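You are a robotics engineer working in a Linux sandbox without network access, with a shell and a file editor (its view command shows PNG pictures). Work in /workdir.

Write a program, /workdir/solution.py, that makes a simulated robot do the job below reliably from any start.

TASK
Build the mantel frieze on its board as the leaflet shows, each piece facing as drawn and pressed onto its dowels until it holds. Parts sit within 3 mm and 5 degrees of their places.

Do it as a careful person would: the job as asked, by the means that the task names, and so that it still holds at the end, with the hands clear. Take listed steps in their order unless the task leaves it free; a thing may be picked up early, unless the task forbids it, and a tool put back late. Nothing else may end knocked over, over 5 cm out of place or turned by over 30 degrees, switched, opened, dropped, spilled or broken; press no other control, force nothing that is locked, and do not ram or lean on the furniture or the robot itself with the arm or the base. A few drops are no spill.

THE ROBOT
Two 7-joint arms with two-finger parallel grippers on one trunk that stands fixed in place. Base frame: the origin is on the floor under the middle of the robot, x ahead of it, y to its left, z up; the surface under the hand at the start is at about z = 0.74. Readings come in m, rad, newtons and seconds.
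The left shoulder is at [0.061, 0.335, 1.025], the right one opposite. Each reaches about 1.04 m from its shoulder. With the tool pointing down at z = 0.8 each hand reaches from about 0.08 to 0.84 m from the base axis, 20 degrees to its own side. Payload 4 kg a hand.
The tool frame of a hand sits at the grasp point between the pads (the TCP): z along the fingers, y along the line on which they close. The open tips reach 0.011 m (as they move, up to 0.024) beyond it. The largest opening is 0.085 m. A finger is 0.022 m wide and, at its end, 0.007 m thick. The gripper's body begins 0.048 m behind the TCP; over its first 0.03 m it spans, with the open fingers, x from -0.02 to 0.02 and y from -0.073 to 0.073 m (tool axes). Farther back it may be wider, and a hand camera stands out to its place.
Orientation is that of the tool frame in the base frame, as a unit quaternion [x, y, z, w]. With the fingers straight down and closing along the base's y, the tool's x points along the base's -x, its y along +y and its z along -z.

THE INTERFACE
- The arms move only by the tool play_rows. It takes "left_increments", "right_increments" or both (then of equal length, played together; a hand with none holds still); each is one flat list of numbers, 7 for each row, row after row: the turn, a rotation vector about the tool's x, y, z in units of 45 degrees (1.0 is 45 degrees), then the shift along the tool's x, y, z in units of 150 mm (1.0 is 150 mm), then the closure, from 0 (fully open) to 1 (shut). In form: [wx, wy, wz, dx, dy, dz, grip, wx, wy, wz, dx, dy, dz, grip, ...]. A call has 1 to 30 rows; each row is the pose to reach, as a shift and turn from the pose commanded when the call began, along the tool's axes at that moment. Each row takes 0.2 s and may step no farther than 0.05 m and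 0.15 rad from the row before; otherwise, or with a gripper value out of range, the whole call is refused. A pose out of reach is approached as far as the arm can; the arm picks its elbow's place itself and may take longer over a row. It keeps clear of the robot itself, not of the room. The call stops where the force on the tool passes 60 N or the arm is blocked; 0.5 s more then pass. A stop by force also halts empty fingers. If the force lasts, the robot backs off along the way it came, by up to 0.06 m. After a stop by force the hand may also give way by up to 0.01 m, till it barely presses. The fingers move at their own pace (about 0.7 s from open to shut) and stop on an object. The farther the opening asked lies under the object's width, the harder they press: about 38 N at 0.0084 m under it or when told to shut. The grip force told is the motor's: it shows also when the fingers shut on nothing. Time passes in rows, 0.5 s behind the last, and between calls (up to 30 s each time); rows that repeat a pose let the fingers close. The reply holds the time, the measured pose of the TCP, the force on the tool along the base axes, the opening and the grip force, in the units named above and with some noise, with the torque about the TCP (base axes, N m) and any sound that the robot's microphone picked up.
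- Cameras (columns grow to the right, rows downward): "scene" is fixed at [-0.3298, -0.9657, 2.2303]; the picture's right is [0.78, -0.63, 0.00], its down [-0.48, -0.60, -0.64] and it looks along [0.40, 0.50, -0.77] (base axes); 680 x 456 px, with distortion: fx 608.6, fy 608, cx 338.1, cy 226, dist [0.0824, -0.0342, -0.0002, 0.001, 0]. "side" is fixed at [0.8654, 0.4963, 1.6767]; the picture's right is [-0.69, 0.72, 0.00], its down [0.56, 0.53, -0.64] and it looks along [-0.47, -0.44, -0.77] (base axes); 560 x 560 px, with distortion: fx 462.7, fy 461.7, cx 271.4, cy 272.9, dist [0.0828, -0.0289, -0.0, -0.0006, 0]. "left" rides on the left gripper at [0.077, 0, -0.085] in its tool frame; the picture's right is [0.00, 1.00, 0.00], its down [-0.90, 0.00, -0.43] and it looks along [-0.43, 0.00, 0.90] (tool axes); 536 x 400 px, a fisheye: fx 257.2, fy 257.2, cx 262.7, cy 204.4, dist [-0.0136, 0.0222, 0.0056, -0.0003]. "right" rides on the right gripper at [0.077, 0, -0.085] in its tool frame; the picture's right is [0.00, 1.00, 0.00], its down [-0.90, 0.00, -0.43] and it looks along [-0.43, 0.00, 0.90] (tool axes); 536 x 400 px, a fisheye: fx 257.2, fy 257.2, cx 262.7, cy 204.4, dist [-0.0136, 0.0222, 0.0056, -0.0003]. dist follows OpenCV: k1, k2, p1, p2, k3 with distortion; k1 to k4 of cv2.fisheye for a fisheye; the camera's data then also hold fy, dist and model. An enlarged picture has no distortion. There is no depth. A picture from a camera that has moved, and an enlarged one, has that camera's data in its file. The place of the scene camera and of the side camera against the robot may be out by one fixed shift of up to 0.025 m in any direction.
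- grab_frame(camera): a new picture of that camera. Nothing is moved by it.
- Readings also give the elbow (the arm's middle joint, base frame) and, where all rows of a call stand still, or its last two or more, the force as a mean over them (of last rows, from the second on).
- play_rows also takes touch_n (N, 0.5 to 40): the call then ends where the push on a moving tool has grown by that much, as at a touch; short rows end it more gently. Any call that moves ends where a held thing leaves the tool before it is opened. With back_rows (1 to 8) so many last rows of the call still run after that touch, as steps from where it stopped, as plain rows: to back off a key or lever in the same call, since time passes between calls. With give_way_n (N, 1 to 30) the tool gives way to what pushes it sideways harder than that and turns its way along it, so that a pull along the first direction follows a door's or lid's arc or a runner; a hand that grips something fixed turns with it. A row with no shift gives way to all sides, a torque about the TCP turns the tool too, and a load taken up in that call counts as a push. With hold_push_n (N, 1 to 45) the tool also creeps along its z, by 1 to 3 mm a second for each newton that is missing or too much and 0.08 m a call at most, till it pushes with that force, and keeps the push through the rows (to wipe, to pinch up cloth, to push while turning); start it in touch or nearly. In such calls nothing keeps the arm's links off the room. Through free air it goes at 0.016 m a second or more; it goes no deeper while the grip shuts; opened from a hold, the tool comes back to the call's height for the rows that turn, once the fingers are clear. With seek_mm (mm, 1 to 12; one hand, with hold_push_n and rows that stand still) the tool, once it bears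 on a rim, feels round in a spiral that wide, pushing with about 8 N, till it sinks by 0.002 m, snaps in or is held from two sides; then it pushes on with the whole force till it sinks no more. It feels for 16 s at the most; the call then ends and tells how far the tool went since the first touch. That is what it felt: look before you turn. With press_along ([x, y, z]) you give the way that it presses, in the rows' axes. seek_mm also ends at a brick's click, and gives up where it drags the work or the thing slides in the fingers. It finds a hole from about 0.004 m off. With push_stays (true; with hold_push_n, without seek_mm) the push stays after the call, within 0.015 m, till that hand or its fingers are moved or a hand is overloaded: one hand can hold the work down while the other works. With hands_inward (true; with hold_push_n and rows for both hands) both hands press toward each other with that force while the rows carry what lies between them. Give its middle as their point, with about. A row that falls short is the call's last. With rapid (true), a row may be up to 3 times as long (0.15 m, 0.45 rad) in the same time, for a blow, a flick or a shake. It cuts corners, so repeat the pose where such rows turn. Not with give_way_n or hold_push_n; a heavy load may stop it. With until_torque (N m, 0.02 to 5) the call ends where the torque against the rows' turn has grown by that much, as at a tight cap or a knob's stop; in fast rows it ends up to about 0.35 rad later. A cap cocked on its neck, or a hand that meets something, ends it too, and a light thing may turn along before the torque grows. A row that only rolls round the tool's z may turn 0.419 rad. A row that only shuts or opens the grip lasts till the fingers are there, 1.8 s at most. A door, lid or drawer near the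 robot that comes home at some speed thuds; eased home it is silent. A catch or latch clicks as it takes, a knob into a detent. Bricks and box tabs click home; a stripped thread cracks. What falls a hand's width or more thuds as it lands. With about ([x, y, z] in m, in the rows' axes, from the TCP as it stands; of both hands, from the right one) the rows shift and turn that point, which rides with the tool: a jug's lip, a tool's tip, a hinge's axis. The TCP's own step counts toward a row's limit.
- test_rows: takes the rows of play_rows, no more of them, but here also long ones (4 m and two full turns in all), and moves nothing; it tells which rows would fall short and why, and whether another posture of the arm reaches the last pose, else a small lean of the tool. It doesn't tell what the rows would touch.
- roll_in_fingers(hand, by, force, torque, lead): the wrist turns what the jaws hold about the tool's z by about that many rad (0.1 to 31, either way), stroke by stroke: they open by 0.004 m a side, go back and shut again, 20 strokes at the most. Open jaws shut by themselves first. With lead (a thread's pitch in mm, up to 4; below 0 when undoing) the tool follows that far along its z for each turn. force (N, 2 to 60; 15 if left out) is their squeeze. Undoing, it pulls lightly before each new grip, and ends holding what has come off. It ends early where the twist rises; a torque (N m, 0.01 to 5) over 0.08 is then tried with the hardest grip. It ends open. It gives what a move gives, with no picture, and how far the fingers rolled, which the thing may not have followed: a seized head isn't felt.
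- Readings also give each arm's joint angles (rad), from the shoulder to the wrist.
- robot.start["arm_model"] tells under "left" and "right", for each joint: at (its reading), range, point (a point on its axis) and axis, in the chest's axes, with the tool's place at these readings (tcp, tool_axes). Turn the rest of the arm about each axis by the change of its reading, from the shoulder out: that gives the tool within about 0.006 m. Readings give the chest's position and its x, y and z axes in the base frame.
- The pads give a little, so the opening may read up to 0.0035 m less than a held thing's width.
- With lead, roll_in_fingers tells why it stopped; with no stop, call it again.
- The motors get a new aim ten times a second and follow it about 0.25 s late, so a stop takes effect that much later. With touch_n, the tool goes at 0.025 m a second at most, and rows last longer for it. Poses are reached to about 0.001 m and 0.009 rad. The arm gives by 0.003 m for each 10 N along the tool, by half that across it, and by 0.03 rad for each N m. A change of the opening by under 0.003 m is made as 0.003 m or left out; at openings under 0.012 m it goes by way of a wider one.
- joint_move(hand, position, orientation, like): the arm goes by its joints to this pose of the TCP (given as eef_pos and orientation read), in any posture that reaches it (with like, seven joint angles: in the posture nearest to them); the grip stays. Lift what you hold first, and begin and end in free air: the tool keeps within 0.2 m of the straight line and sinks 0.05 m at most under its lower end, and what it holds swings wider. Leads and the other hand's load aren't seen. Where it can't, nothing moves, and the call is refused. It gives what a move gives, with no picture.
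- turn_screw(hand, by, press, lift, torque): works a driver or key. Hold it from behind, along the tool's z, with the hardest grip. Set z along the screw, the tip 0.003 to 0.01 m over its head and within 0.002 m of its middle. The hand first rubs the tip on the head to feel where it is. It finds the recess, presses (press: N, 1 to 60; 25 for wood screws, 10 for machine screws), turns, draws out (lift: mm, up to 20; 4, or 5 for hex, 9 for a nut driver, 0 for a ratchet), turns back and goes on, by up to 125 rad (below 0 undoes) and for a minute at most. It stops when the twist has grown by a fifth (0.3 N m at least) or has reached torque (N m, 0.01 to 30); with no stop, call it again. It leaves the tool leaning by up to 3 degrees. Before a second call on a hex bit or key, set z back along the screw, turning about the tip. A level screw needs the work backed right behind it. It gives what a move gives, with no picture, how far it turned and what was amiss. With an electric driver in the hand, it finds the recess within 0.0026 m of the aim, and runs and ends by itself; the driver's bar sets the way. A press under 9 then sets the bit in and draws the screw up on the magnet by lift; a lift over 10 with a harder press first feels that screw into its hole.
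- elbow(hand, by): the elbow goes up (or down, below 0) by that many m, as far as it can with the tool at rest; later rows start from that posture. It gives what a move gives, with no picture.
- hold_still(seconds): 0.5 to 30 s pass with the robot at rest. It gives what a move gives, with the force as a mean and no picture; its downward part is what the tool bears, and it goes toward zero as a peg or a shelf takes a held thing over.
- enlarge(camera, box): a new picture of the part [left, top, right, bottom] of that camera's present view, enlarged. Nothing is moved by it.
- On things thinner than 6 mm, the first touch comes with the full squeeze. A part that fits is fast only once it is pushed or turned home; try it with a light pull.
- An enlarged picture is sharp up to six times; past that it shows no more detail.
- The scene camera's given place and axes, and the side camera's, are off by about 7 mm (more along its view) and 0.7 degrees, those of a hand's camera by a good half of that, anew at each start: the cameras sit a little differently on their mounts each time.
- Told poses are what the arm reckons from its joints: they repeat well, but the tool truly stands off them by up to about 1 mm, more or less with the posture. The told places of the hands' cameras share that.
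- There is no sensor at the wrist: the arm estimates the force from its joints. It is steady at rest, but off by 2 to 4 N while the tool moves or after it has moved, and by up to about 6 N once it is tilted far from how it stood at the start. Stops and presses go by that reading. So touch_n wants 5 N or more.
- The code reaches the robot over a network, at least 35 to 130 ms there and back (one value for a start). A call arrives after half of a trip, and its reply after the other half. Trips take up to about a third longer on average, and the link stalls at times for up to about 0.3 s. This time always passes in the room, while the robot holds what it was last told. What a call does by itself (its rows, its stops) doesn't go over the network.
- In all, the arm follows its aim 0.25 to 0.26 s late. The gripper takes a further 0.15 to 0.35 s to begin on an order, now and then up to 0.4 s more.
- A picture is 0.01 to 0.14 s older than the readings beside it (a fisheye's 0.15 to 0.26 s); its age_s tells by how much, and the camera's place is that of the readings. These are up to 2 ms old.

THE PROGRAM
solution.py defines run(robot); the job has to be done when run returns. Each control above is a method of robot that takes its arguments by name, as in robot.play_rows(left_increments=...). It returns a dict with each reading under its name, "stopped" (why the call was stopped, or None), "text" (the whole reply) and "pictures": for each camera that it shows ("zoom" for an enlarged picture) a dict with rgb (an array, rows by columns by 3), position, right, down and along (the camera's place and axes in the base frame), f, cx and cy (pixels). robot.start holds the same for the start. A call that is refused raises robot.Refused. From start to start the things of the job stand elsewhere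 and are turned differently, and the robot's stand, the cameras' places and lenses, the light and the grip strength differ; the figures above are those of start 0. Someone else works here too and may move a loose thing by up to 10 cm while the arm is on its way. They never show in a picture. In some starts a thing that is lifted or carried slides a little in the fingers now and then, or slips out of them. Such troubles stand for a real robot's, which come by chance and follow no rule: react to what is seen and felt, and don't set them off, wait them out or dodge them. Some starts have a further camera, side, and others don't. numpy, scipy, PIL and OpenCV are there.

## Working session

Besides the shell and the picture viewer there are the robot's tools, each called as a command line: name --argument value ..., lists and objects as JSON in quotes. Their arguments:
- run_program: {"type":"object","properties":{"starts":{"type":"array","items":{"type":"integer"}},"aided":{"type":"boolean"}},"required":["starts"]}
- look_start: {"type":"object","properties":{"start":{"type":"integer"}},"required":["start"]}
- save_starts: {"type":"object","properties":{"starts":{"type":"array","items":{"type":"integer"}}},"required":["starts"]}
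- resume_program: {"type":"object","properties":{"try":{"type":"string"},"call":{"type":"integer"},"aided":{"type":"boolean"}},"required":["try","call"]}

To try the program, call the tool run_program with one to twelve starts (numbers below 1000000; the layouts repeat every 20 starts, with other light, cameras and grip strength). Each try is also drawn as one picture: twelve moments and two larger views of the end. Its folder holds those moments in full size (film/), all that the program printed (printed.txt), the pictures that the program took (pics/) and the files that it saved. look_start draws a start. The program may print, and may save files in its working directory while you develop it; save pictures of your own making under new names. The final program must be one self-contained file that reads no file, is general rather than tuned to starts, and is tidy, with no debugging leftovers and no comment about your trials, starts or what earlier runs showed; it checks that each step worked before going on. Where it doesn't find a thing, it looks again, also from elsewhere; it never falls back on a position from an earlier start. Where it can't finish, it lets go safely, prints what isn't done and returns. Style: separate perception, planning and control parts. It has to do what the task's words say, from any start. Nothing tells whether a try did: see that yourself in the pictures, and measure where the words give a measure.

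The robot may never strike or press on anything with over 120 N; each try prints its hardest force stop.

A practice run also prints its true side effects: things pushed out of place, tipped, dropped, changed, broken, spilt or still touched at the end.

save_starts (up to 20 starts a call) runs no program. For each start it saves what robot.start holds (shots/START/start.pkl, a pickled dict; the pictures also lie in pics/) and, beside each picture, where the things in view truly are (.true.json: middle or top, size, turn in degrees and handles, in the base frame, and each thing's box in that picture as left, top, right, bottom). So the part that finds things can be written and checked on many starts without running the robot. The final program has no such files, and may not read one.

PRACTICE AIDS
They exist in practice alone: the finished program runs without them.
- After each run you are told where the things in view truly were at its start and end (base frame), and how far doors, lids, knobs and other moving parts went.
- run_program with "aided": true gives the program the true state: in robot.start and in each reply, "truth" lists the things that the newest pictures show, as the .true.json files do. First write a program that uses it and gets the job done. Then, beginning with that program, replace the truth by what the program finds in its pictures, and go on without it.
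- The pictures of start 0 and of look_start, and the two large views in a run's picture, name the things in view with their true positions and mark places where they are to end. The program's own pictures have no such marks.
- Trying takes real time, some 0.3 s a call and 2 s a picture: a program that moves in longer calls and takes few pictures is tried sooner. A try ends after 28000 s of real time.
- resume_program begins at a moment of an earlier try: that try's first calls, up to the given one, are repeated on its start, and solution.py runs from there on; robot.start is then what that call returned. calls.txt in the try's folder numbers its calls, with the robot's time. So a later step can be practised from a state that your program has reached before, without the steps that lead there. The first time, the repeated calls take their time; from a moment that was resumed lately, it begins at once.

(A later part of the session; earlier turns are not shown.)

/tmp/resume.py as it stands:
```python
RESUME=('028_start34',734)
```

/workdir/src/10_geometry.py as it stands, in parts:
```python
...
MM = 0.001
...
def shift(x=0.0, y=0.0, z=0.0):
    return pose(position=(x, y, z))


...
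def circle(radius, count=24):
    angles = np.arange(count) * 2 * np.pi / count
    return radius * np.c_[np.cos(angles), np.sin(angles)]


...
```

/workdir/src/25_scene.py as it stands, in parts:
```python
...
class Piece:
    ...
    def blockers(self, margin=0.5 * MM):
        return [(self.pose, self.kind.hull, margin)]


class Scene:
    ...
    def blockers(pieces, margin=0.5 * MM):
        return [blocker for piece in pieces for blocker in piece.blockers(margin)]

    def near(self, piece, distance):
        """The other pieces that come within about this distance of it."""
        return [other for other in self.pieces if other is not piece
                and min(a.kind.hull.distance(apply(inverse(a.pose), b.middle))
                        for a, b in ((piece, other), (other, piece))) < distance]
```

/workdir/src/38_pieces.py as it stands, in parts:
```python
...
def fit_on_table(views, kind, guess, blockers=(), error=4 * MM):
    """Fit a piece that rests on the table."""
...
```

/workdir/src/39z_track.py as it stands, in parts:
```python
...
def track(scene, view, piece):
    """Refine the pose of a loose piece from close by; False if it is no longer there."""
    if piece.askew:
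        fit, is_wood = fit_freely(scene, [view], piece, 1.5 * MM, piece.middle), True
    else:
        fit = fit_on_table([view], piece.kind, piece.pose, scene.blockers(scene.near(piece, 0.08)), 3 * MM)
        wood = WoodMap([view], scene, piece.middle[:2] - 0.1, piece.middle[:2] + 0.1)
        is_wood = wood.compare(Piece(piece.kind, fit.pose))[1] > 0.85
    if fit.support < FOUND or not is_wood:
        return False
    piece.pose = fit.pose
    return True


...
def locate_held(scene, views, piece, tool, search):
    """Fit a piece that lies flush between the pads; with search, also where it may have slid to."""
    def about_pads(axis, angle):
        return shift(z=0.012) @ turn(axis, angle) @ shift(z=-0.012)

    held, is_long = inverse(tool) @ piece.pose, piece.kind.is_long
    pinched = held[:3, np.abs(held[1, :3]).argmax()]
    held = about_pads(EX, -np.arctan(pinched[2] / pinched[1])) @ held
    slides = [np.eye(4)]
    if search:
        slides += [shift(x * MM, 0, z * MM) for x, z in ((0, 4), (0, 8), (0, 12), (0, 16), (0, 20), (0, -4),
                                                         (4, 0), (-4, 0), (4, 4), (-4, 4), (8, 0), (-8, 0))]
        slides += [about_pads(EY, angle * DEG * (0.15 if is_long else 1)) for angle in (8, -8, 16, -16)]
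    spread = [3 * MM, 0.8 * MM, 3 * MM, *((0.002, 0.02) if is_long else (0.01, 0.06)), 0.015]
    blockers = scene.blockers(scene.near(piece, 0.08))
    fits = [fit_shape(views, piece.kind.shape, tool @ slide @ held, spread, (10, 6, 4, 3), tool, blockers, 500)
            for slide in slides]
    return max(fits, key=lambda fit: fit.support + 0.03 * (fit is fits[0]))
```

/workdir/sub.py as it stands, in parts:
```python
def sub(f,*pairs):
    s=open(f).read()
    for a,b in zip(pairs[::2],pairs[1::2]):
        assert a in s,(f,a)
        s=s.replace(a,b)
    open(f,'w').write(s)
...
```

View /workdir/v/a.png

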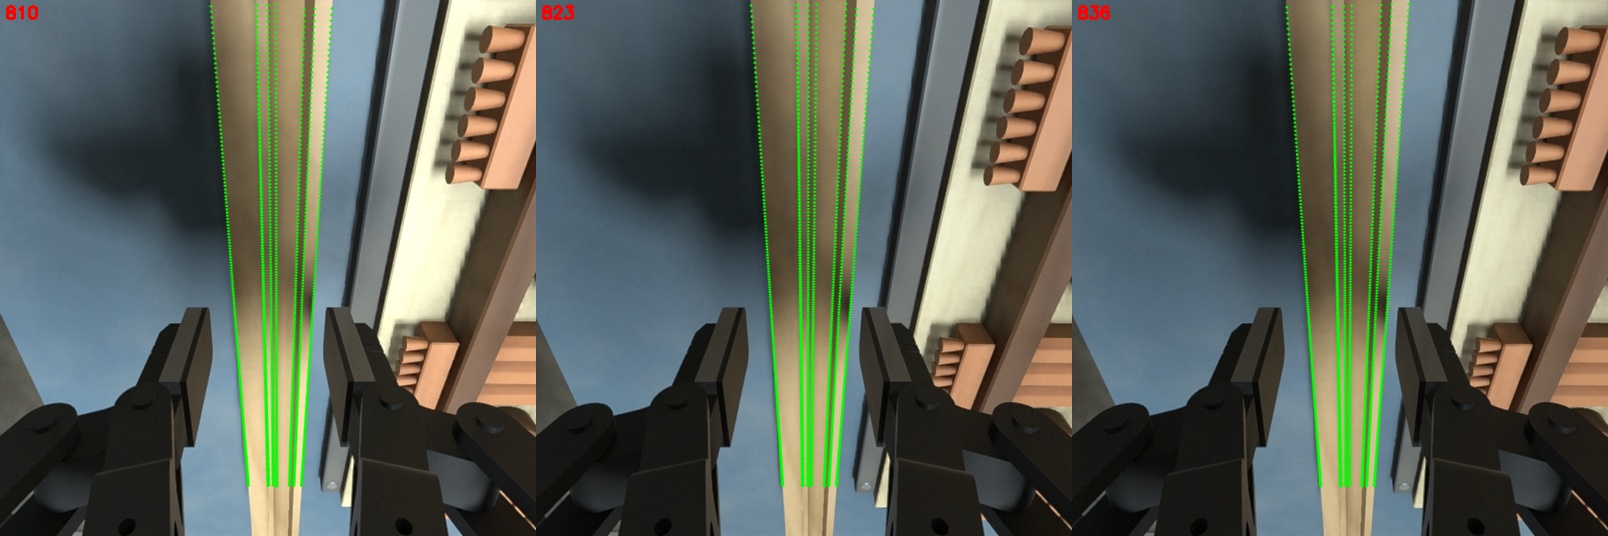

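```bash
cd /workdir && cat sub.py && cat > ed1.py <<'E'
from sub import *
sub('src/39z_track.py','''        fit = fit_on_table([view], piece.kind, piece.pose, scene.blockers(scene.near(piece, 0.08)), 3 * MM)
''','''        blockers = scene.blockers(scene.near(piece, 0.08))
        fit = max((fit_on_table([view], piece.kind, shift(*offset) @ piece.pose, blockers, 3 * MM)
                   for offset in ((0, 0), *circle(2.2 * MM, 6))), key=lambda fit: fit.support)
''')
E
python3 ed1.py; cat src/40_reach.py src/45_plan.py
```

```text
def sub(f,*pairs):
    s=open(f).read()
    for a,b in zip(pairs[::2],pairs[1::2]):
        assert a in s,(f,a)
        s=s.replace(a,b)
    open(f,'w').write(s)
def between(f,a,b):
    s=open(f).read(); i=s.index(a); return s[i:s.index(b,i)] if b else s[i:]
# ======================================================================================
# Planning, part 1: what an arm can reach, and paths
# ======================================================================================

HAND_DOWN = turn(EY, np.pi)


def hand_pose(position, yaw=0.0, pitch=0.0):
    """Tool pointing down, turned by yaw; a positive pitch swings the camera's side down."""
    return shift(*position) @ turn(EZ, yaw) @ turn(EY, -pitch) @ HAND_DOWN


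def straight(start, goal, step, count=None, turn_step=0.12):
    twist = to_twist(inverse(start) @ goal)
    count = count or int(np.ceil(max(np.linalg.norm(twist[:3]) / step,
                                     np.linalg.norm(twist[3:]) / turn_step, 0.5)))
    return [start @ from_twist(twist * (k + 1) / count) for k in range(count)]


def swing_and_spin(tool):
    """A tool's attitude as a spin about the vertical, followed by a swing away from it."""
    axis = np.cross(-EZ, tool[:3, 2])
    swing = unit(axis) * np.arctan2(np.linalg.norm(axis), -tool[2, 2])
    return swing, heading(from_twist(np.r_[0, 0, 0, -swing]) @ tool @ HAND_DOWN)


class Reach:
    """The arm as shoulder, elbow and wrist, with the elbow up and a little outward."""

    SPAN = (0.27, 0.733)
    BEND = 1.95
    RAISE = 80 * DEG    # of the upper arm: through the upright, the shoulder's joints would flip
    ROLL = 3.2      # a little past the joint's stop: the elbow makes up for that

    def __init__(self, model, start):
        axes, origin = np.array(start["chest axes"]), np.array(start["chest position"])
        points = np.array(model["point"]) @ axes + origin
        tcp = np.array(model["tcp"]) @ axes + origin
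        self.shoulder, self.side = points[1], np.sign(points[1, 1])
        self.upper, self.fore = np.linalg.norm(points[[3, 5]] - points[[1, 3]], axis=1)
        self.hand = np.linalg.norm(tcp - points[5])
        tool = pose((np.array(model["tool_axes"]) @ axes).T, tcp)
        self.roll_sign = np.sign(np.array(model["axis"][6]) @ axes @ tool[:3, 2])
        self.roll_zero = 0.0
        self.roll_zero = model["at"][6] - self._roll(tool, unit(points[5] - points[3]))

    def wrist(self, tools):
        return tools[..., :3, 3] - self.hand * tools[..., :3, 2]

    def _roll(self, tools, forearm):
        across, along = (tools[..., :3, 1] * forearm).sum(-1), (tools[..., :3, 0] * forearm).sum(-1)
        return wrap(self.roll_zero - self.roll_sign * np.arctan2(across, along))

    def posture(self, tools):
        """Span from shoulder to wrist; the wrist's bend, its part that folds the way the elbow
        does, and its roll."""
        line = self.wrist(tools) - self.shoulder
        span = np.linalg.norm(line, axis=-1, keepdims=True)
        line = line / span
        foot = np.clip((self.upper ** 2 - self.fore ** 2 + span ** 2) / (2 * span), 0, self.upper)
        outward = self.side * unit(np.cross(EZ, line))
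        raised = unit(self.side * np.cross(line, outward) + 0.25 * outward)
        forearm = unit((span - foot) * line - np.sqrt(self.upper ** 2 - foot ** 2) * raised)
        bend = np.arccos(np.clip((forearm * tools[..., :3, 2]).sum(-1), -1, 1))
        fold = (np.cross(forearm, tools[..., :3, 2]) * np.cross(raised, line)).sum(-1)
        return span[..., 0], bend, fold, self._roll(tools, forearm)

    def strain(self, tools):
        """Zero for easy poses, growing toward the arm's limits, infinite beyond them."""
        span, bend, fold, roll = self.posture(tools)
        near_limits = (np.maximum(span - 0.69, 0) / 0.04 + np.maximum(0.33 - span, 0) / 0.06
                       + np.maximum(np.abs(roll) - 2.85, 0) / 0.4 + np.maximum(0.45 - fold, 0) / 0.3)
        line = self.wrist(tools) - self.shoulder
        possible = ((span > self.SPAN[0]) & (span < self.SPAN[1]) & (bend < self.BEND) & (fold > 0.15)
                    & (np.linalg.norm(line[..., :2], axis=-1) > self._nearest(line[..., 2])))
        return np.where(possible, near_limits, np.inf)

    def _nearest(self, height):
        """How near the wrist may come to the shoulder's vertical, at this height over the shoulder."""
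        drop = self.upper * np.sin(self.RAISE) - height
        return self.upper * np.cos(self.RAISE) + np.sqrt(np.maximum(self.fore ** 2 - drop ** 2, 0))

    def pulled_in(self, tool):
        """The pose, shifted level toward or away from the shoulder as far as the reach demands."""
        line = self.wrist(tool) - self.shoulder
        near, far = np.sqrt(np.maximum(np.square(self.SPAN) - line[2] ** 2, 0))
        flat = np.linalg.norm(line[:2])
        return shift(*line[:2] * (np.clip(flat, max(near, self._nearest(line[2])), far) / flat - 1)) @ tool

    def sweep(self, start, goal, roll):
        """A way from pose to pose that spins the way round that the wrist's roll allows."""
        (swing0, spin0), (swing1, spin1) = swing_and_spin(start), swing_and_spin(goal)
        ways = []
        for spin in wrap(spin1 - spin0) + 2 * np.pi * np.array([0, -1, 1]):
            length = max((abs(spin) + np.linalg.norm(swing1 - swing0)) / 0.12,
                         np.linalg.norm(goal[:3, 3] - start[:3, 3]) / 0.035)
            tools = np.array([shift(*start[:3, 3] * (1 - share) + goal[:3, 3] * share)
                              @ from_twist(np.r_[0, 0, 0, swing0 * (1 - share) + swing1 * share])
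                              @ turn(EZ, spin0 + spin * share) @ HAND_DOWN
                              for share in np.linspace(0, 1, int(length) + 2)])
            rolls = np.unwrap(np.r_[roll, self.posture(tools)[3]])
            ways.append((max(abs(rolls[-1]), self.ROLL), abs(spin), list(tools)))
        return min(ways, key=lambda way: way[:2])[2]


# ======================================================================================
# Planning, part 2: grips, and the moves that bring a piece to its place
# ======================================================================================

FINGER_SLACK = 8 * MM       # the fingers open this much wider than the piece
LIFT = shift(z=46 * MM)     # every grip must also be in reach this far up
STAND_OFF = shift(z=-0.1)   # along the tool: from where a hand comes in to take over from the other
STEEPEST = 62 * DEG


def tilt_of(tools):
    return np.arccos(np.clip(-tools[..., 2, 2], -1, 1))


def fingertips_on(point, yaw, pitch):
    """The tool's pose when its shut fingertips bear on this point of a level face."""
    tool = hand_pose((0, 0, 0), yaw, pitch)
    return shift(*point - tool[:3, :3] @ (0.011 * np.sign(pitch), 0, finger_reach(0.0))) @ tool


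class Grips:
    """The ways to hold one kind of piece: tool poses in the piece's frame, widths and costs."""

    def __init__(self, kind):
        self.groups, poses, costs = [], [], []
        for axis, extra in kind.pinches.items():
            width = kind.high[axis] - kind.low[axis]
            tools, cost = self._across(kind, axis, width)
            if not len(tools):
                continue
            palm = Boxes([(np.eye(4), [*hand_boxes(width)[6:],
                                       ((-0.019, -width / 2, -0.06), (0.019, width / 2, finger_reach(width) - (0.052 if width < 0.035 else 0.046)))])])
            free = palm.gaps(tools, Boxes([(np.eye(4), kind.boxes)]), 5 * MM) > 3 * MM
            self.groups.append((width, len(poses) + np.arange(free.sum())))
            poses.extend(tools[free])
            costs.extend(cost[free] + extra)
        self.poses, self.costs = np.array(poses), np.array(costs)
        self.widths = np.concatenate([np.full(len(members), width) for width, members in self.groups])

    @staticmethod
    def _across(kind, axis, width):
        closing, first, second = np.roll(np.eye(3), -axis, 0)
        low, high = np.clip(kind.boxes[0], -0.06, 0.06)
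        low[axis] = high[axis] = kind.middle[axis]
        face = np.array(list(itertools.product(*[np.arange(a + 0.5 * MM, b, MM) if b > a else [a]
                                                 for a, b in zip(low, high)])))
        floors = np.unique([-rest[2, :3].round(6) + 0.0 for rest in kind.all_rests], axis=0)
        angles, gaps = np.arange(0, 360, 10), [1.7, 5.5, 10, 18, 27]        # gaps: under the fingertips
        offsets = [0] if kind is ROSETTE else [0, 3.5, -3.5, 7, -7, 12, -12, 18, -18]
        if kind.is_long:
            angles, gaps, offsets = np.arange(0, 360, 7.5), gaps + [8.7, 14, 29], [0, 6, -6, 12, -12, 19, -19, 27, -27]
        tools, costs = [], []
        for angle, offset in itertools.product(angles * DEG, offsets):
            along = np.cos(angle) * first + np.sin(angle) * second
            across = np.cross(closing, along)
            line = (low + high) / 2 + offset * MM * across
            depths = {round(((kind.hull.corners @ down).max() - line @ down - gap - 0.011 * abs(across @ down))
                            / (along @ down), 4)
                      for down in floors if along @ down > np.cos(STEEPEST)
                      for gap in np.array(gaps) * MM}
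            for depth in depths:
                tip = line + depth * along
                behind = (tip - face) @ along
                held = (np.abs((face - tip) @ across) < 0.011) & (behind > 0) & (behind < 0.036)
                if held.sum() < (70 if kind.is_long else 40):
                    continue
                lever = face[held].mean(0) - kind.middle
                cost = (2.0 * max(1 - held.sum() / 240, 0) ** 1.5
                        + (lever[1] / 0.016 if kind.is_long else np.linalg.norm(lever) / 0.018) ** 2)
                for side in (1, -1) if cost < 2.5 else ():
                    tools.append(pose(np.c_[side * across, side * closing, along], tip - finger_reach(width) * along))
                    costs.append(cost + 2.5 * (held.sum() < 70))
        return np.array(tools), np.array(costs)


class Move:
    """One arm takes a piece from one pose to another: a slot, a spot on the table, or the other hand."""

    def __init__(self, piece, arm, start, hold, width, goal, slot):
        self.piece, self.arm, self.start, self.goal, self.slot = piece, arm, start, goal, slot
        self.hold, self.width = hold, width     # the tool's pose in the piece's frame; the width gripped
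        self.onward = None                      # the other hand's move


class Planner:
    """Chooses grips, moves and poses of the hands, from the scene as it is believed to be."""

    REGRIP_COST = 2.5

    def __init__(self, scene, arms):
        self.scene, self.arms = scene, arms
        self.grips = {kind: Grips(kind) for kind in LEAFLET_ORDER}
        self.failures = []      # (arm, tool pose) that did not work

    def _strain(self, arm, tools, lifts=(np.eye(4), LIFT)):
        strain = np.mean([arm.reach.strain(lift @ tools) for lift in lifts], 0)
        for failed, tool in self.failures:
            if failed is arm:
                strain = strain + 2.0 * ((np.linalg.norm(tools[..., :3, 3] - tool[:3, 3], axis=-1) < 0.03)
                                         & ((tools[..., :3, :3] * tool[:3, :3]).sum((-1, -2)) > 2.85))
        return strain

    def _rate(self, grips, places, obstacles=None, easy_tilt=38 * DEG):
        """Cost of each arm and grip at each of these poses, which differ only by level moves."""
        costs = np.full((len(places), len(self.arms), len(grips.poses)), np.inf, np.float32)
        for width, members in grips.groups:
            hand = Boxes([(np.eye(4), hand_boxes(width, FINGER_SLACK))])
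            tools = places[0] @ grips.poses[members]
            members = members[(tilt_of(tools) < STEEPEST) & (hand.lowest(tools) > self.scene.table_height + 1.0 * MM)]
            tools = np.array(places)[:, None] @ grips.poses[members]
            cost = np.stack([self._strain(arm, tools) for arm in self.arms], 1) + (tilt_of(tools[0]) / easy_tilt) ** 2
            if obstacles is not None:
                open_ = np.isfinite(cost).any(1)
                gaps = np.zeros(open_.shape)
                gaps[open_] = hand.gaps(tools[open_], obstacles, 5 * MM)
                cost += np.where(gaps < 1.0 * MM, np.inf, 0.5 * (1 - gaps / (5 * MM)) ** 2)[:, None]
            costs[:, :, members] = cost
        return costs.reshape(len(places), -1)

    def _spots(self, piece, obstacles):
        """Free spots on the table: some that both arms reach best, some roomy ones near the piece."""
        points = Grid(self.scene.table_outline.min(0), self.scene.table_outline.max(0), 0.015,
                      self.scene.table_height + 0.008).points.reshape(-1, 3)
        local = np.einsum("pni,nij->pnj", points[:, None] - obstacles.middles, obstacles.axes)
        room = np.linalg.norm(np.maximum(np.abs(local) - obstacles.halves, 0), axis=2).min(1)
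        room = np.minimum(room, self.scene.inside_table(points) - 0.015)
        stretch = np.array([np.linalg.norm(points[:, :2] - arm.reach.shoulder[:2], axis=1) for arm in self.arms])
        detour = np.linalg.norm(points - piece.middle, axis=1)
        spots = []
        for order, least, spacing in ((stretch.max(0), 0.04, 0.03), (stretch.max(0), 0.07, 0.05),
                                      (detour + np.abs(stretch.min(0) - 0.5), 0.07, 0.07)):
            order = np.where(room > least, order, np.inf)
            for _ in range(12):
                best = order.argmin()
                if np.isfinite(order[best]):
                    spots.append((points[best], 1.5 * detour[best] + max(0.08 - room[best], 0) / 0.06))
                    order[np.linalg.norm(points - points[best], axis=1) < spacing] = np.inf
        return spots

    def _stages(self, piece, obstacles, rests):
        """Poses to set a piece down in, with their costs: one pair of arrays for each way to rest."""
        kind, spots = piece.kind, self._spots(piece, obstacles)
        body = Boxes([(np.eye(4), kind.boxes)])
        for rest in rests if spots else ():
            places = np.array([shift(*spot[:2], self.scene.table_height) @ turn(EZ, yaw) @ rest
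                               for spot, _ in spots for yaw in np.arange(12) * 30 * DEG])
            corners = np.swapaxes(places[:, :3, :3] @ kind.hull.corners.T, 1, 2) + places[:, None, :3, 3]
            free = (body.gaps(places, obstacles, 0.02) > 0.012) & (self.scene.inside_table(corners).min(1) > 0.015)
            if free.any():
                yield places[free], np.repeat([extra for _, extra in spots], 12)[free]

    def clearance(self, arm, places):
        """Room round the hand that lets go of its load at each of these poses."""
        hand = Boxes([(np.eye(4), hand_boxes(arm.width, FINGER_SLACK))])
        return hand.gaps(places @ arm.hold, self.scene.obstacles(without=arm.load), 5 * MM)

    def resting_place(self, arm):
        """A pose on the table in which the arm can leave its load as it now holds it, or None."""
< truncated lines 272-303 >
...r None."""
        obstacles = self.scene.obstacles(without=piece)
        takings = self._takings(piece, obstacles)
        room = [(crowded.pose, [(crowded.kind.low - 0.03, crowded.kind.high + 0.03)])]
        for places, extras in self._stages(piece, self.scene.obstacles(piece, room), [piece.kind.nearest_rest(piece.pose)]):
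            extras = extras + 0.4 * turn_between(piece.pose, places)
            best = np.argsort((self._rate(self.grips[piece.kind], places) + takings.min(0)).min(1) + extras)[:20]
            costs = self._rate(self.grips[piece.kind], places[best], obstacles) + takings.min(0) + extras[best, None]
            stage, choice = np.unravel_index(costs.argmin(), costs.shape)
            if np.isfinite(costs[stage, choice]):
                return self._move(piece, takings, choice, places[best[stage]])
        return None

    def next_move(self, piece):
        """The first move of the cheapest way to bring the piece to a free slot, or None."""
        kind, obstacles = piece.kind, self.scene.obstacles(without=piece)
        grips = self.grips[kind]
        gripping = np.tile(grips.costs, len(self.arms))
        ends = [(self.scene.board @ slot @ symmetry, slot)
                for slot in self.scene.free_slots(kind) for symmetry in kind.symmetries]
        takings = self._takings(piece, obstacles)
        at_end = self._rate(grips, [end for end, _ in ends], obstacles, 25 * DEG)
        first, last = takings.min(0), at_end.min(0)
        direct = (first + last).argmin()
        cost = first[direct] + last[direct]
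        if cost > self.REGRIP_COST + first.min() + (last + gripping).min():
            rest = kind.nearest_rest(piece.pose)
            for rests, count in (([kind.rests[0]], 1), (kind.rests if rest[2, 2] < -0.5 else [kind.rests[0], rest], 3)):
                staged = self._by_stages(piece, obstacles, rests, count, first, last, cost)
                if staged:
                    return self._move(piece, takings, *staged)
                if np.isfinite(cost):
                    break
        return self._move(piece, takings, direct, *ends[at_end[:, direct].argmin()]) if np.isfinite(cost) else None

    def _by_stages(self, piece, obstacles, rests, count, first, last, ceiling):
        """First grip and first stage of the best way by up to so many stages, if it beats the ceiling.

        Grips at a stage are only checked against the obstacles once a best way leads through it."""
        grips = self.grips[piece.kind]
        gripping = np.tile(grips.costs, len(self.arms)).astype(np.float32)
        groups = list(self._stages(piece, obstacles, rests))
        if not groups:
            return None
        stages, extras = map(np.concatenate, zip(*groups))
        costs, extras = np.concatenate([self._rate(grips, places) for places, _ in groups]), extras + self.REGRIP_COST
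        checked = set()
        while len(checked) < 150:
            onward, levels = last, []
            for _ in range(count):
                from_stage = (costs + (gripping + onward)).min(1) + extras
                levels.append((onward, from_stage))
                onward = np.minimum(last, (costs + from_stage[:, None].astype(np.float32)).min(0))
            choice = grip = (first + onward).argmin()
            if not first[choice] + onward[choice] < ceiling - 1e-3:
                return None
            chain = []
            for onward, from_stage in levels[::-1]:
                stage = (costs[:, grip] + from_stage).argmin()
                if last[grip] <= costs[stage, grip] + from_stage[stage]:
                    break
                chain.append(stage)
                grip = (costs[stage] + gripping + onward).argmin()
            if checked.issuperset(chain):
                return choice, stages[chain[0]]
            for stage in set(chain) - checked:
                costs[stage] = self._rate(grips, [stages[stage]], obstacles)[0]
                checked.add(stage)
        return None

    def handover(self, piece):
        """A move that stands a toppled piece up by passing it from hand to hand, or None."""
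        kind, obstacles = piece.kind, self.scene.obstacles(without=piece)
        grips, takings = self.grips[kind], self._takings(piece, obstacles)
        if piece.pose[2, 2] > 0.7 or not np.isfinite(takings).any():
            return None
        for places, extras in self._stages(piece, obstacles, kind.rests[:1]):
            some = np.argsort(self._rate(grips, places).min(1) + extras)[:150:5]
            leavings = self._rate(grips, places[some], obstacles) + extras[some, None]
            first, last = takings.min(0).reshape(2, -1), leavings.min(0).reshape(2, -1) + grips.costs
            ways = [(*way, giver) for giver in (0, 1)
                    for way in self._meetings(kind, self.arms[giver], first[giver], last[1 - giver], obstacles)]
            if ways:
                _, give, take, symmetry, meeting, giver = min(ways, key=lambda way: way[0])
                move = self._move(piece, takings, giver * len(grips.poses) + give, meeting)
                goal = places[some[leavings[:, (1 - giver) * len(grips.poses) + take].argmin()]] @ inverse(symmetry)
                move.onward = Move(piece, self.arms[1 - giver], meeting, symmetry @ grips.poses[take],
                                   grips.widths[take], goal, None)
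                return move
        return None

    def _meetings(self, kind, giver, first, last, obstacles):
        """Pairs of grips that keep clear of each other, each as (cost, the giver's grip, the taker's grip,
        the symmetry that this goes with, the piece's pose in the air)."""
        grips, taker = self.grips[kind], self.arms[1 - self.arms.index(giver)]
        body = Boxes([(np.eye(4), kind.boxes)])
        spots = np.array([shift(x, 0, self.scene.table_height + 0.17) @ turn(EZ, yaw)
                          for x in (0.38, 0.45, 0.52) for yaw in np.arange(24) * 15 * DEG])
        gives = np.argsort(first)[:np.isfinite(first).sum()]
        for give in gives[::len(gives) // 80 + 1]:
            giving = Boxes([(grips.poses[give], hand_boxes(grips.widths[give], FINGER_SLACK))])
            for (width, members), symmetry in itertools.product(grips.groups, kind.symmetries):
                members = members[np.isfinite(last[members])]
                tools = symmetry @ grips.poses[members]
                gaps = Boxes([(np.eye(4), hand_boxes(width, FINGER_SLACK))]).gaps(tools, giving, 0.02)
                costs = np.where(gaps > 8 * MM, last[members] - gaps / 0.01, np.inf)
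                if not np.isfinite(costs).any():
                    continue
                holds = grips.poses[give], tools[costs.argmin()]
                places = spots @ tipped_onto(holds[0][:3, 2] + holds[1][:3, 2]) @ shift(*-kind.middle)
                apart = (giver.reach.wrist(places @ holds[0]) - taker.reach.wrist(places @ holds[1]))[:, 1] * giver.side
                strain = sum(self._strain(arm, places @ hold, (np.eye(4),)) + arm.reach.strain(places @ hold @ STAND_OFF)
                             for arm, hold in zip((giver, taker), holds))
                room = body.gaps(places, obstacles, 0.1)
                strain = np.where((apart > 0.25) & (room > 0.03), strain - 4 * apart - 15 * room, np.inf)
                if np.isfinite(strain).any():
                    yield (first[give] + costs.min() + strain.min(), give, members[costs.argmin()], symmetry,
                           places[strain.argmin()])

    def _slides(self, piece, obstacles, height):
        """Level ways, with their costs, along which a piece that is held down at this height can be slid
        without tipping over or meeting anything; each way is an array of shifts."""
        kind, body = piece.kind, Boxes([(np.eye(4), piece.kind.boxes)])
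        for direction in np.c_[circle(1, 24), np.zeros(24)] @ turn(EZ, heading(self.scene.board))[:3, :3].T:
            footing = ((kind.high - kind.low) / 2 / (np.abs(direction @ piece.pose[:3, :3]) + 1e-6)).min()
            way = np.array([shift(*direction * length) for length in np.arange(11) * 0.01])
            gaps = body.gaps(way @ piece.pose, obstacles, 0.04)
            inside = np.array([self.scene.inside_table(apply(step @ piece.pose, kind.hull.corners)).min() for step in way])
            free = (gaps > min(gaps[0], 5 * MM) - 0.3 * MM) & (inside > min(inside[0], 0.015) - 0.3 * MM)
            for end in (3, 6, 10):
                if footing > 0.6 * height and free[:end + 1].all():
                    gripping = self._takings(Piece(kind, way[end] @ piece.pose), obstacles).min()
                    yield min(gripping, 10) + 0.1 * end - gaps[end] / 0.02, way[:end + 1]

    def drag(self, piece):
        """Arm, pose and shift of shut fingertips that slide a piece to where it is easier to grip, or None."""
        obstacles, hand = self.scene.obstacles(without=piece), Boxes([(np.eye(4), hand_boxes(0.0))])
        top = np.r_[piece.middle[:2], apply(piece.pose, piece.kind.hull.corners)[:, 2].max()]
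        tools = np.array([fingertips_on(top, yaw * DEG, pitch * DEG)
                          for yaw in range(0, 360, 15) for pitch in range(-50, 51, 10)])
        for _, way in sorted(self._slides(piece, obstacles, top[2] - self.scene.table_height), key=lambda slide: slide[0]):
            room = np.min([hand.gaps(step @ shift(z=-3 * MM) @ tools, obstacles, 0.01) for step in way], 0)
            costs = np.array([self._strain(arm, tools) + self._strain(arm, way[-1] @ tools) for arm in self.arms])
            costs += np.where(room > 2 * MM, (tilt_of(tools) / (25 * DEG)) ** 2 - room / 0.01, np.inf)
            arm, best = np.unravel_index(costs.argmin(), costs.shape)
            if np.isfinite(costs[arm, best]):
                return self.arms[arm], tools[best], way[-1]
        return None

    def press_pose(self, piece, offset):
        """Arm and pose whose shut fingertips bear on the crown of a piece that is home, or None."""
        kind, hand = piece.kind, Boxes([(np.eye(4), hand_boxes(0.0))])
        tools, costs = [], []
        for yaw, pitch, aside in itertools.product(np.arange(24) * 15 * DEG, np.arange(-40, 41, 8) * DEG,
                                                   np.array([0, 2, 4, 6]) * MM):
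            if not pitch or aside <= 2 * MM:
                tools.append(piece.pose @ fingertips_on(kind.crown + np.r_[offset, 0] + kind.away * aside * EX, yaw, pitch))
                costs.append((pitch / (20 * DEG)) ** 2 + 0.3 * bool(pitch) + aside / 0.01)
        tools = np.array(tools)
        gaps = hand.gaps(tools, self.scene.obstacles(without=piece), 4 * MM)
        clear = hand.gaps(shift(z=2 * MM) @ tools, Boxes([(piece.pose, kind.boxes)]), 2 * MM) > 1.0 * MM
        costs = np.where(clear & (gaps > 1.2 * MM), costs + (1 - gaps / (4 * MM)) ** 2, np.inf)
        costs = np.array([costs + self._strain(arm, tools) + 3 * np.linalg.norm(arm.aim[:3, 3] - piece.middle)
                          + 0.4 * turn_between(arm.aim, tools) for arm in self.arms])
        arm, best = np.unravel_index(costs.argmin(), costs.shape)
        return (self.arms[arm], tools[best]) if np.isfinite(costs[arm, best]) else None

    def viewpoint(self, arm, target, distance, sight=-EZ, attitude=None, wide=None):
        """Cost and pose of a hand that sees the target from about that distance and direction.

        It may be asked to keep near an attitude, or to lay the picture's width along a line."""
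        tools = VIEWING_ATTITUDES.copy()
        sights = tools[:, :3, :3] @ CLEAR_SIGHT
        tools[:, :3, 3] = target - distance * sights - tools[:, :3, :3] @ arm.mount[:3, 3]
        costs = (self._strain(arm, tools, (np.eye(4),)) + 2 * np.linalg.norm(target - arm.reach.shoulder)
                 + (np.arccos(np.clip(sights @ unit(np.asarray(sight)), -1, 1)) / (14 * DEG)) ** 2
                 + (0.4 * turn_between(arm.aim, tools) if attitude is None else 2 * turn_between(attitude, tools)))
        if wide is not None:
            costs += 12 * (1 - (tools[:, :3, 1] @ wide) ** 2)
        order = np.argsort(costs)[:min(300, np.isfinite(costs).sum())]
        hand = Boxes([(np.eye(4), hand_boxes(arm.opening))])
        obstacles = self._obstacles_for(arm) if self.arms[1 - self.arms.index(arm)].load else self.scene.obstacles()
        free = order[hand.gaps(tools[order], obstacles, 0.03) > 0.025]
        return (costs[free[0]], tools[free[0]]) if len(free) else (np.inf, None)

    def clear_above(self, arm):
        """The lowest pose straight over the hand's at which the fingers can open and shut freely."""
        hand = Boxes([(np.eye(4), [box for opening in np.linspace(0, max(arm.width, arm.opening), 5)
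                                   for box in hand_boxes(opening)[:4]])])
        tools = np.array([shift(z=height) @ arm.aim for height in np.arange(0, 0.1, 0.005)])
        free = hand.gaps(tools, self.scene.obstacles(), 0.01) > 0.006
        return tools[free.argmax() if free.any() else -1]

    def _obstacles_for(self, arm):
        other = self.arms[1 - self.arms.index(arm)]
        room = hand_boxes(other.opening) + np.array([-0.015, 0.015])[:, None]
        return self.scene.obstacles(arm.load, [(other.aim, room)])

    def route(self, arm, goal):
        """Rows that lead straight up, across just over everything on the way, and straight down."""
        carried = [(inverse(arm.hold), arm.load.kind.boxes)] if arm.load else []
        widths = (arm.width,) if arm.load else (arm.width, arm.opening)
        body = Boxes([(np.eye(4), hand_boxes(width)) for width in widths] + carried)
        obstacles = self._obstacles_for(arm)
        way = arm.reach.sweep(arm.aim, goal, arm.joints[6])
        lowest = body.lowest(np.array(way))
        best, best_gap = None, -np.inf
        for floor in self.scene.table_height + np.array([0.04, 0.052, 0.066, 0.085, 0.12, 0.18, 0.28]):
            across = [arm.reach.pulled_in(shift(z=max(floor - low, 0)) @ tool) for tool, low in zip(way, lowest)]
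            dense = across[:1] + [tool for a, b in zip(across, across[1:]) for tool in straight(a, b, 0.012)]
            gap = body.gaps(np.array(dense), obstacles, 0.011).min()
            if gap > best_gap + 1e-4:
                best, best_gap = across, gap
            if gap > 0.0105:
                break
        rows = straight(arm.aim, best[0], 0.015) + best[:1]
        for a, b in zip(best, best[1:]):
            rows += straight(a, b, 0.045, turn_step=0.14)
        return rows + best[-1:] + straight(best[-1], goal, 0.015)


CLEAR_SIGHT = np.array([-np.sin(7 * DEG), 0, np.cos(7 * DEG)])      # from the camera, past the fingers
VIEWING_ATTITUDES = np.array([hand_pose((0, 0, 0), yaw * DEG, pitch * DEG) @ turn(EX, roll * DEG)
                              for yaw in range(0, 360, 15) for pitch in range(-57, 44, 10)
                              for roll in range(-40, 41, 10)])
```

```bash
cd /workdir && sed -n 163,202p src/45_plan.py; cat mk.sh build.sh; ./mk.sh
```

```text
            tools = places @ arm.hold
            costs = costs + self._strain(arm, tools) + 0.4 * turn_between(arm.aim, tools)
            costs[self.clearance(arm, places) < 3 * MM] = np.inf
            if np.isfinite(costs.min()):
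                return places[costs.argmin()]
        return None

    def _takings(self, piece, obstacles):
        """Cost of each arm and grip at the piece as it lies, with a row for each of its symmetries."""
        grips = self.grips[piece.kind]
        costs = [self._rate(grips, [piece.pose @ symmetry], obstacles) for symmetry in piece.kind.symmetries]
        return np.concatenate(costs) + np.tile(grips.costs, len(self.arms))

    def _move(self, piece, takings, choice, goal, slot=None):
        grips = self.grips[piece.kind]
        arm, grip = divmod(choice, len(grips.poses))
        start = piece.pose @ piece.kind.symmetries[takings[:, choice].argmin()]
        return Move(piece, self.arms[arm], start, grips.poses[grip], grips.widths[grip], goal, slot)

    def crowding(self, piece):
        """The loose pieces that lie close to this one, the closest first."""
        body = Boxes([(np.eye(4), piece.kind.boxes)])
        gaps = {other: body.gaps(piece.pose[None], Boxes([(other.pose, other.kind.boxes)]), 0.06)[0]
                for other in self.scene.loose if other is not piece}
        return sorted((other for other in gaps if gaps[other] < 0.04), key=gaps.get)

    def move_aside(self, piece, crowded):
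        """A move that leaves the piece on the table, well away from the crowded one, or None."""
        obstacles = self.scene.obstacles(without=piece)
        takings = self._takings(piece, obstacles)
        room = [(crowded.pose, [(crowded.kind.low - 0.03, crowded.kind.high + 0.03)])]
        for places, extras in self._stages(piece, self.scene.obstacles(piece, room), [piece.kind.nearest_rest(piece.pose)]):
            extras = extras + 0.4 * turn_between(piece.pose, places)
            best = np.argsort((self._rate(self.grips[piece.kind], places) + takings.min(0)).min(1) + extras)[:20]
            costs = self._rate(self.grips[piece.kind], places[best], obstacles) + takings.min(0) + extras[best, None]
            stage, choice = np.unravel_index(costs.argmin(), costs.shape)
            if np.isfinite(costs[stage, choice]):
                return self._move(piece, takings, choice, places[best[stage]])
        return None

#!/bin/bash
# mk.sh [run call] : development build; OPT="DROPS=0.5;STOP=4" sets options
cd /workdir
if [ -n "$1" ]; then echo "RESUME=('$1',$2)" > /tmp/resume.py; else echo > /tmp/resume.py; fi
echo "$OPT" >> /tmp/resume.py
./build.sh hooks.py /tmp/resume.py
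#!/bin/bash
# build.sh [extra files]: concatenates the sources
cd /workdir; cat src/*.py "$@" > solution.py; python3 -m py_compile solution.py
```

run_program --starts '[37,38,39,32]'

```text
start 37: the program ran to its end; ended at 1437 s after 754 calls; force stops 0; side effects: none; picture: runs/030_start37/film.png
truly, at the start (base frame, m): grooved block middle [0.481, 0.3, 0.748], turned -166.0 degrees; grooved block middle [0.59, 0.264, 0.748], turned 46.0 degrees; grooved block middle [0.688, 0.339, 0.748], turned -99.0 degrees; grooved block middle [0.605, 0.428, 0.748], turned -172.0 degrees; round rosette middle [0.771, 0.281, 0.747], turned -77.0 degrees; round rosette middle [0.524, 0.383, 0.747], turned -23.0 degrees; round rosette middle [0.441, 0.429, 0.747], turned -177.0 degrees; dark flat band middle [0.416, -0.123, 0.751], turned -95.0 degrees; toothed strip middle [0.817, -0.331, 0.748], turned 20.0 degrees; toothed strip middle [0.604, -0.326, 0.748], turned -10.0 degrees; toothed strip middle [0.73, -0.507, 0.748], turned 48.0 degrees; toothed strip middle [0.65, -0.454, 0.748], turned -57.0 degrees; rounded moulding middle [0.467, 0.014, 0.753], turned -90.0 degrees; tall block middle [0.444, -0.428, 0.747], turned -105.0 degrees; tall block middle [0.53, -0.315, 0.747], turned 60.0 degrees; tall block middle [0.728, -0.288, 0.757], turned -1.0 degrees
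truly, at the end (base frame, m): grooved block middle [0.652, 0.01, 0.767], turned -90.0 degrees; grooved block middle [0.652, 0.13, 0.767], turned -90.0 degrees; grooved block middle [0.652, -0.23, 0.767], turned -90.0 degrees; grooved block middle [0.652, -0.11, 0.767], turned -90.0 degrees; round rosette middle [0.652, -0.17, 0.765], turned 166.0 degrees; round rosette middle [0.652, 0.07, 0.765], turned 4.0 degrees; round rosette middle [0.652, -0.05, 0.765], turned -114.0 degrees; dark flat band middle [0.609, -0.05, 0.769], turned 90.0 degrees; toothed strip middle [0.59, 0.13, 0.766], turned -90.0 degrees; toothed strip middle [0.59, 0.01, 0.766], turned -90.0 degrees; toothed strip middle [0.59, -0.23, 0.766], turned -90.0 degrees; toothed strip middle [0.59, -0.11, 0.766], turned -90.0 degrees; rounded moulding middle [0.696, -0.05, 0.771], turned -90.0 degrees; tall block middle [0.711, 0.13, 0.775], turned 90.0 degrees; tall block middle [0.711, -0.23, 0.775], turned -90.0 degrees; tall block middle [0.711, 0.01, 0.775], turned 90.0 degrees
753s END 18 hold; ['4315131', (337, 'toothed strip slipped out')] slides [130, 683] stuck [184, 206]

start 38: the program ran to its end; ended at 1436 s after 733 calls; force stops 0; side effects: none; picture: runs/030_start38/film.png
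truly, at the start (base frame, m): grooved block middle [0.637, 0.295, 0.748], turned 64.0 degrees; grooved block middle [0.429, 0.251, 0.748], turned 165.0 degrees; grooved block middle [0.655, 0.466, 0.748], turned -84.0 degrees; grooved block middle [0.434, 0.436, 0.748], turned 121.0 degrees; round rosette middle [0.751, 0.243, 0.747], turned -145.0 degrees; round rosette middle [0.393, 0.349, 0.747], turned -119.0 degrees; round rosette middle [0.578, 0.387, 0.747], turned 16.0 degrees; dark flat band middle [0.379, -0.034, 0.751], turned -90.0 degrees; toothed strip middle [0.457, -0.38, 0.748], turned 8.0 degrees; toothed strip middle [0.772, -0.338, 0.748], turned -1.0 degrees; toothed strip middle [0.537, -0.355, 0.748], turned 1.0 degrees; toothed strip middle [0.681, -0.322, 0.748], turned 82.0 degrees; rounded moulding middle [0.416, -0.05, 0.753], turned -90.0 degrees; tall block middle [0.377, -0.308, 0.747], turned 82.0 degrees; tall block middle [0.56, -0.464, 0.747], turned -28.0 degrees; tall block middle [0.466, -0.542, 0.747], turned -64.0 degrees
truly, at the end (base frame, m): grooved block middle [0.602, -0.23, 0.767], turned -90.0 degrees; grooved block middle [0.602, 0.13, 0.767], turned -90.0 degrees; grooved block middle [0.602, -0.11, 0.767], turned -90.0 degrees; grooved block middle [0.602, 0.01, 0.767], turned -90.0 degrees; round rosette middle [0.602, -0.17, 0.765], turned -143.0 degrees; round rosette middle [0.602, -0.05, 0.765], turned -119.0 degrees; round rosette middle [0.602, 0.07, 0.765], turned 46.0 degrees; dark flat band middle [0.559, -0.05, 0.769], turned 90.0 degrees; toothed strip middle [0.54, 0.13, 0.766], turned -90.0 degrees; toothed strip middle [0.54, -0.23, 0.766], turned -90.0 degrees; toothed strip middle [0.54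, 0.01, 0.766], turned -90.0 degrees; toothed strip middle [0.54, -0.11, 0.766], turned -90.0 degrees; rounded moulding middle [0.646, -0.05, 0.771], turned -90.0 degrees; tall block middle [0.661, -0.11, 0.775], turned -90.0 degrees; tall block middle [0.661, 0.01, 0.775], turned 90.0 degrees; tall block middle [0.661, 0.13, 0.775], turned 90.0 degrees
742s END 18 hold; ['4324041'] slides [] stuck [165, 187, 580, 628]

start 39: the program ran to its end; ended at 2363 s after 985 calls; force stops 0; side effects: frieze leaflet on the floor; picture: runs/030_start39/film.png
truly, at the start (base frame, m): grooved block middle [0.331, 0.515, 0.748], turned -38.0 degrees; grooved block middle [0.416, 0.393, 0.748], turned 171.0 degrees; grooved block middle [0.623, 0.59, 0.748], turned 12.0 degrees; grooved block middle [0.584, 0.423, 0.748], turned 90.0 degrees; round rosette middle [0.306, 0.389, 0.747], turned 109.0 degrees; round rosette middle [0.462, 0.604, 0.747], turned 1.0 degrees; round rosette middle [0.732, 0.389, 0.747], turned 85.0 degrees; dark flat band middle [0.304, 0.11, 0.751], turned -90.0 degrees; toothed strip middle [0.505, -0.407, 0.748], turned 42.0 degrees; toothed strip middle [0.38, -0.211, 0.748], turned -70.0 degrees; toothed strip middle [0.615, -0.323, 0.748], turned -157.0 degrees; toothed strip middle [0.419, -0.345, 0.748], turned 47.0 degrees; rounded moulding middle [0.366, 0.1, 0.753], turned -90.0 degrees; tall block middle [0.31, -0.18, 0.747], turned -101.0 degrees; tall block middle [0.494, -0.21, 0.747], turned 179.0 degrees; tall block middle [0.693, -0.409, 0.747], turned 88.0 degrees
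truly, at the end (base frame, m): grooved block middle [0.552, -0.08, 0.767], turned -90.0 degrees; grooved block middle [0.552, 0.04, 0.767], turned -90.0 degrees; grooved block middle [0.552, 0.16, 0.767], turned -90.0 degrees; grooved block middle [0.552, 0.28, 0.767], turned -90.0 degrees; round rosette middle [0.552, 0.22, 0.765], turned 17.0 degrees; round rosette middle [0.552, 0.1, 0.765], turned 5.0 degrees; round rosette middle [0.552, -0.02, 0.765], turned -127.0 degrees; dark flat band middle [0.509, 0.1, 0.769], turned -90.0 degrees; toothed strip middle [0.49, 0.04, 0.766], turned -90.0 degrees; toothed strip middle [0.49, 0.28, 0.766], turned -90.0 degrees; toothed strip middle [0.49, -0.08, 0.766], turned -90.0 degrees; toothed strip middle [0.49, 0.16, 0.766], turned -90.0 degrees; rounded moulding middle [0.596, 0.1, 0.771], turned -90.0 degrees; tall block middle [0.611, 0.16, 0.775], turned 90.0 degrees; tall block middle [0.611, 0.04, 0.775], turned 90.0 degrees; tall block middle [0.611, 0.28, 0.775], turned 90.0 degrees
2135s END 18 hold; ['8518141', (90, 'grooved block is not where it was'), (105, 'grooved block is not where it was'), (122, 'fingers met something on their way to grooved block'), (138, 'grooved block is not where it was'), (155, 'grooved block is not where it was'), (171, 'drag'), (195, 'grooved block is not where it was'), (210, 'grooved block is not where it was'), (226, 'grooved block is not where it was'), (244, 'fingers did not close on grooved block as they should'), (275, 'grooved block is not where it was')] slides [784] stuck [683, 857, 924]

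start 32: the program ran to its end; ended at 1391 s after 742 calls; force stops 0; side effects: none; picture: runs/030_start32/film.png
truly, at the start (base frame, m): grooved block middle [0.494, 0.369, 0.748], turned 14.0 degrees; grooved block middle [0.462, 0.284, 0.748], turned 100.0 degrees; grooved block middle [0.549, 0.494, 0.748], turned 8.0 degrees; grooved block middle [0.643, 0.313, 0.748], turned 23.0 degrees; round rosette middle [0.422, 0.46, 0.747], turned 81.0 degrees; round rosette middle [0.39, 0.372, 0.747], turned -17.0 degrees; round rosette middle [0.671, 0.421, 0.747], turned 148.0 degrees; dark flat band middle [0.31, 0.024, 0.751], turned -92.0 degrees; toothed strip middle [0.553, -0.381, 0.748], turned -41.0 degrees; toothed strip middle [0.369, -0.499, 0.748], turned 96.0 degrees; toothed strip middle [0.473, -0.364, 0.748], turned 90.0 degrees; toothed strip middle [0.414, -0.292, 0.748], turned 141.0 degrees; rounded moulding middle [0.368, 0.018, 0.753], turned -93.0 degrees; tall block middle [0.345, -0.394, 0.747], turned -143.0 degrees; tall block middle [0.505, -0.287, 0.747], turned -91.0 degrees; tall block middle [0.475, -0.51, 0.747], turned -178.0 degrees
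truly, at the end (base frame, m): grooved block middle [0.552, 0.059, 0.767], turned -90.0 degrees; grooved block middle [0.552, 0.179, 0.767], turned -90.0 degrees; grooved block middle [0.552, -0.061, 0.767], turned -90.0 degrees; grooved block middle [0.552, -0.181, 0.767], turned -90.0 degrees; round rosette middle [0.552, -0.001, 0.765], turned 75.0 degrees; round rosette middle [0.552, -0.121, 0.765], turned 135.0 degrees; round rosette middle [0.552, 0.119, 0.765], turned -180.0 degrees; dark flat band middle [0.509, -0.001, 0.769], turned 90.0 degrees; toothed strip middle [0.49, -0.061, 0.766], turned -90.0 degrees; toothed strip middle [0.49, -0.181, 0.766], turned -90.0 degrees; toothed strip middle [0.49, 0.059, 0.766], turned -90.0 degrees; toothed strip middle [0.49, 0.179, 0.766], turned -90.0 degrees; rounded moulding middle [0.596, -0.001, 0.771], turned -90.0 degrees; tall block middle [0.611, 0.179, 0.775], turned -90.0 degrees; tall block middle [0.611, -0.061, 0.775], turned -90.0 degrees; tall block middle [0.611, 0.059, 0.775], turned -90.0 degrees
756s END 18 hold; ['4314141', (217, 'rosette has slid too far in fingers'), (369, 'toothed strip is not where it was'), (583, 'redo -0')] slides [214] stuck [393, 477, 580]
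```

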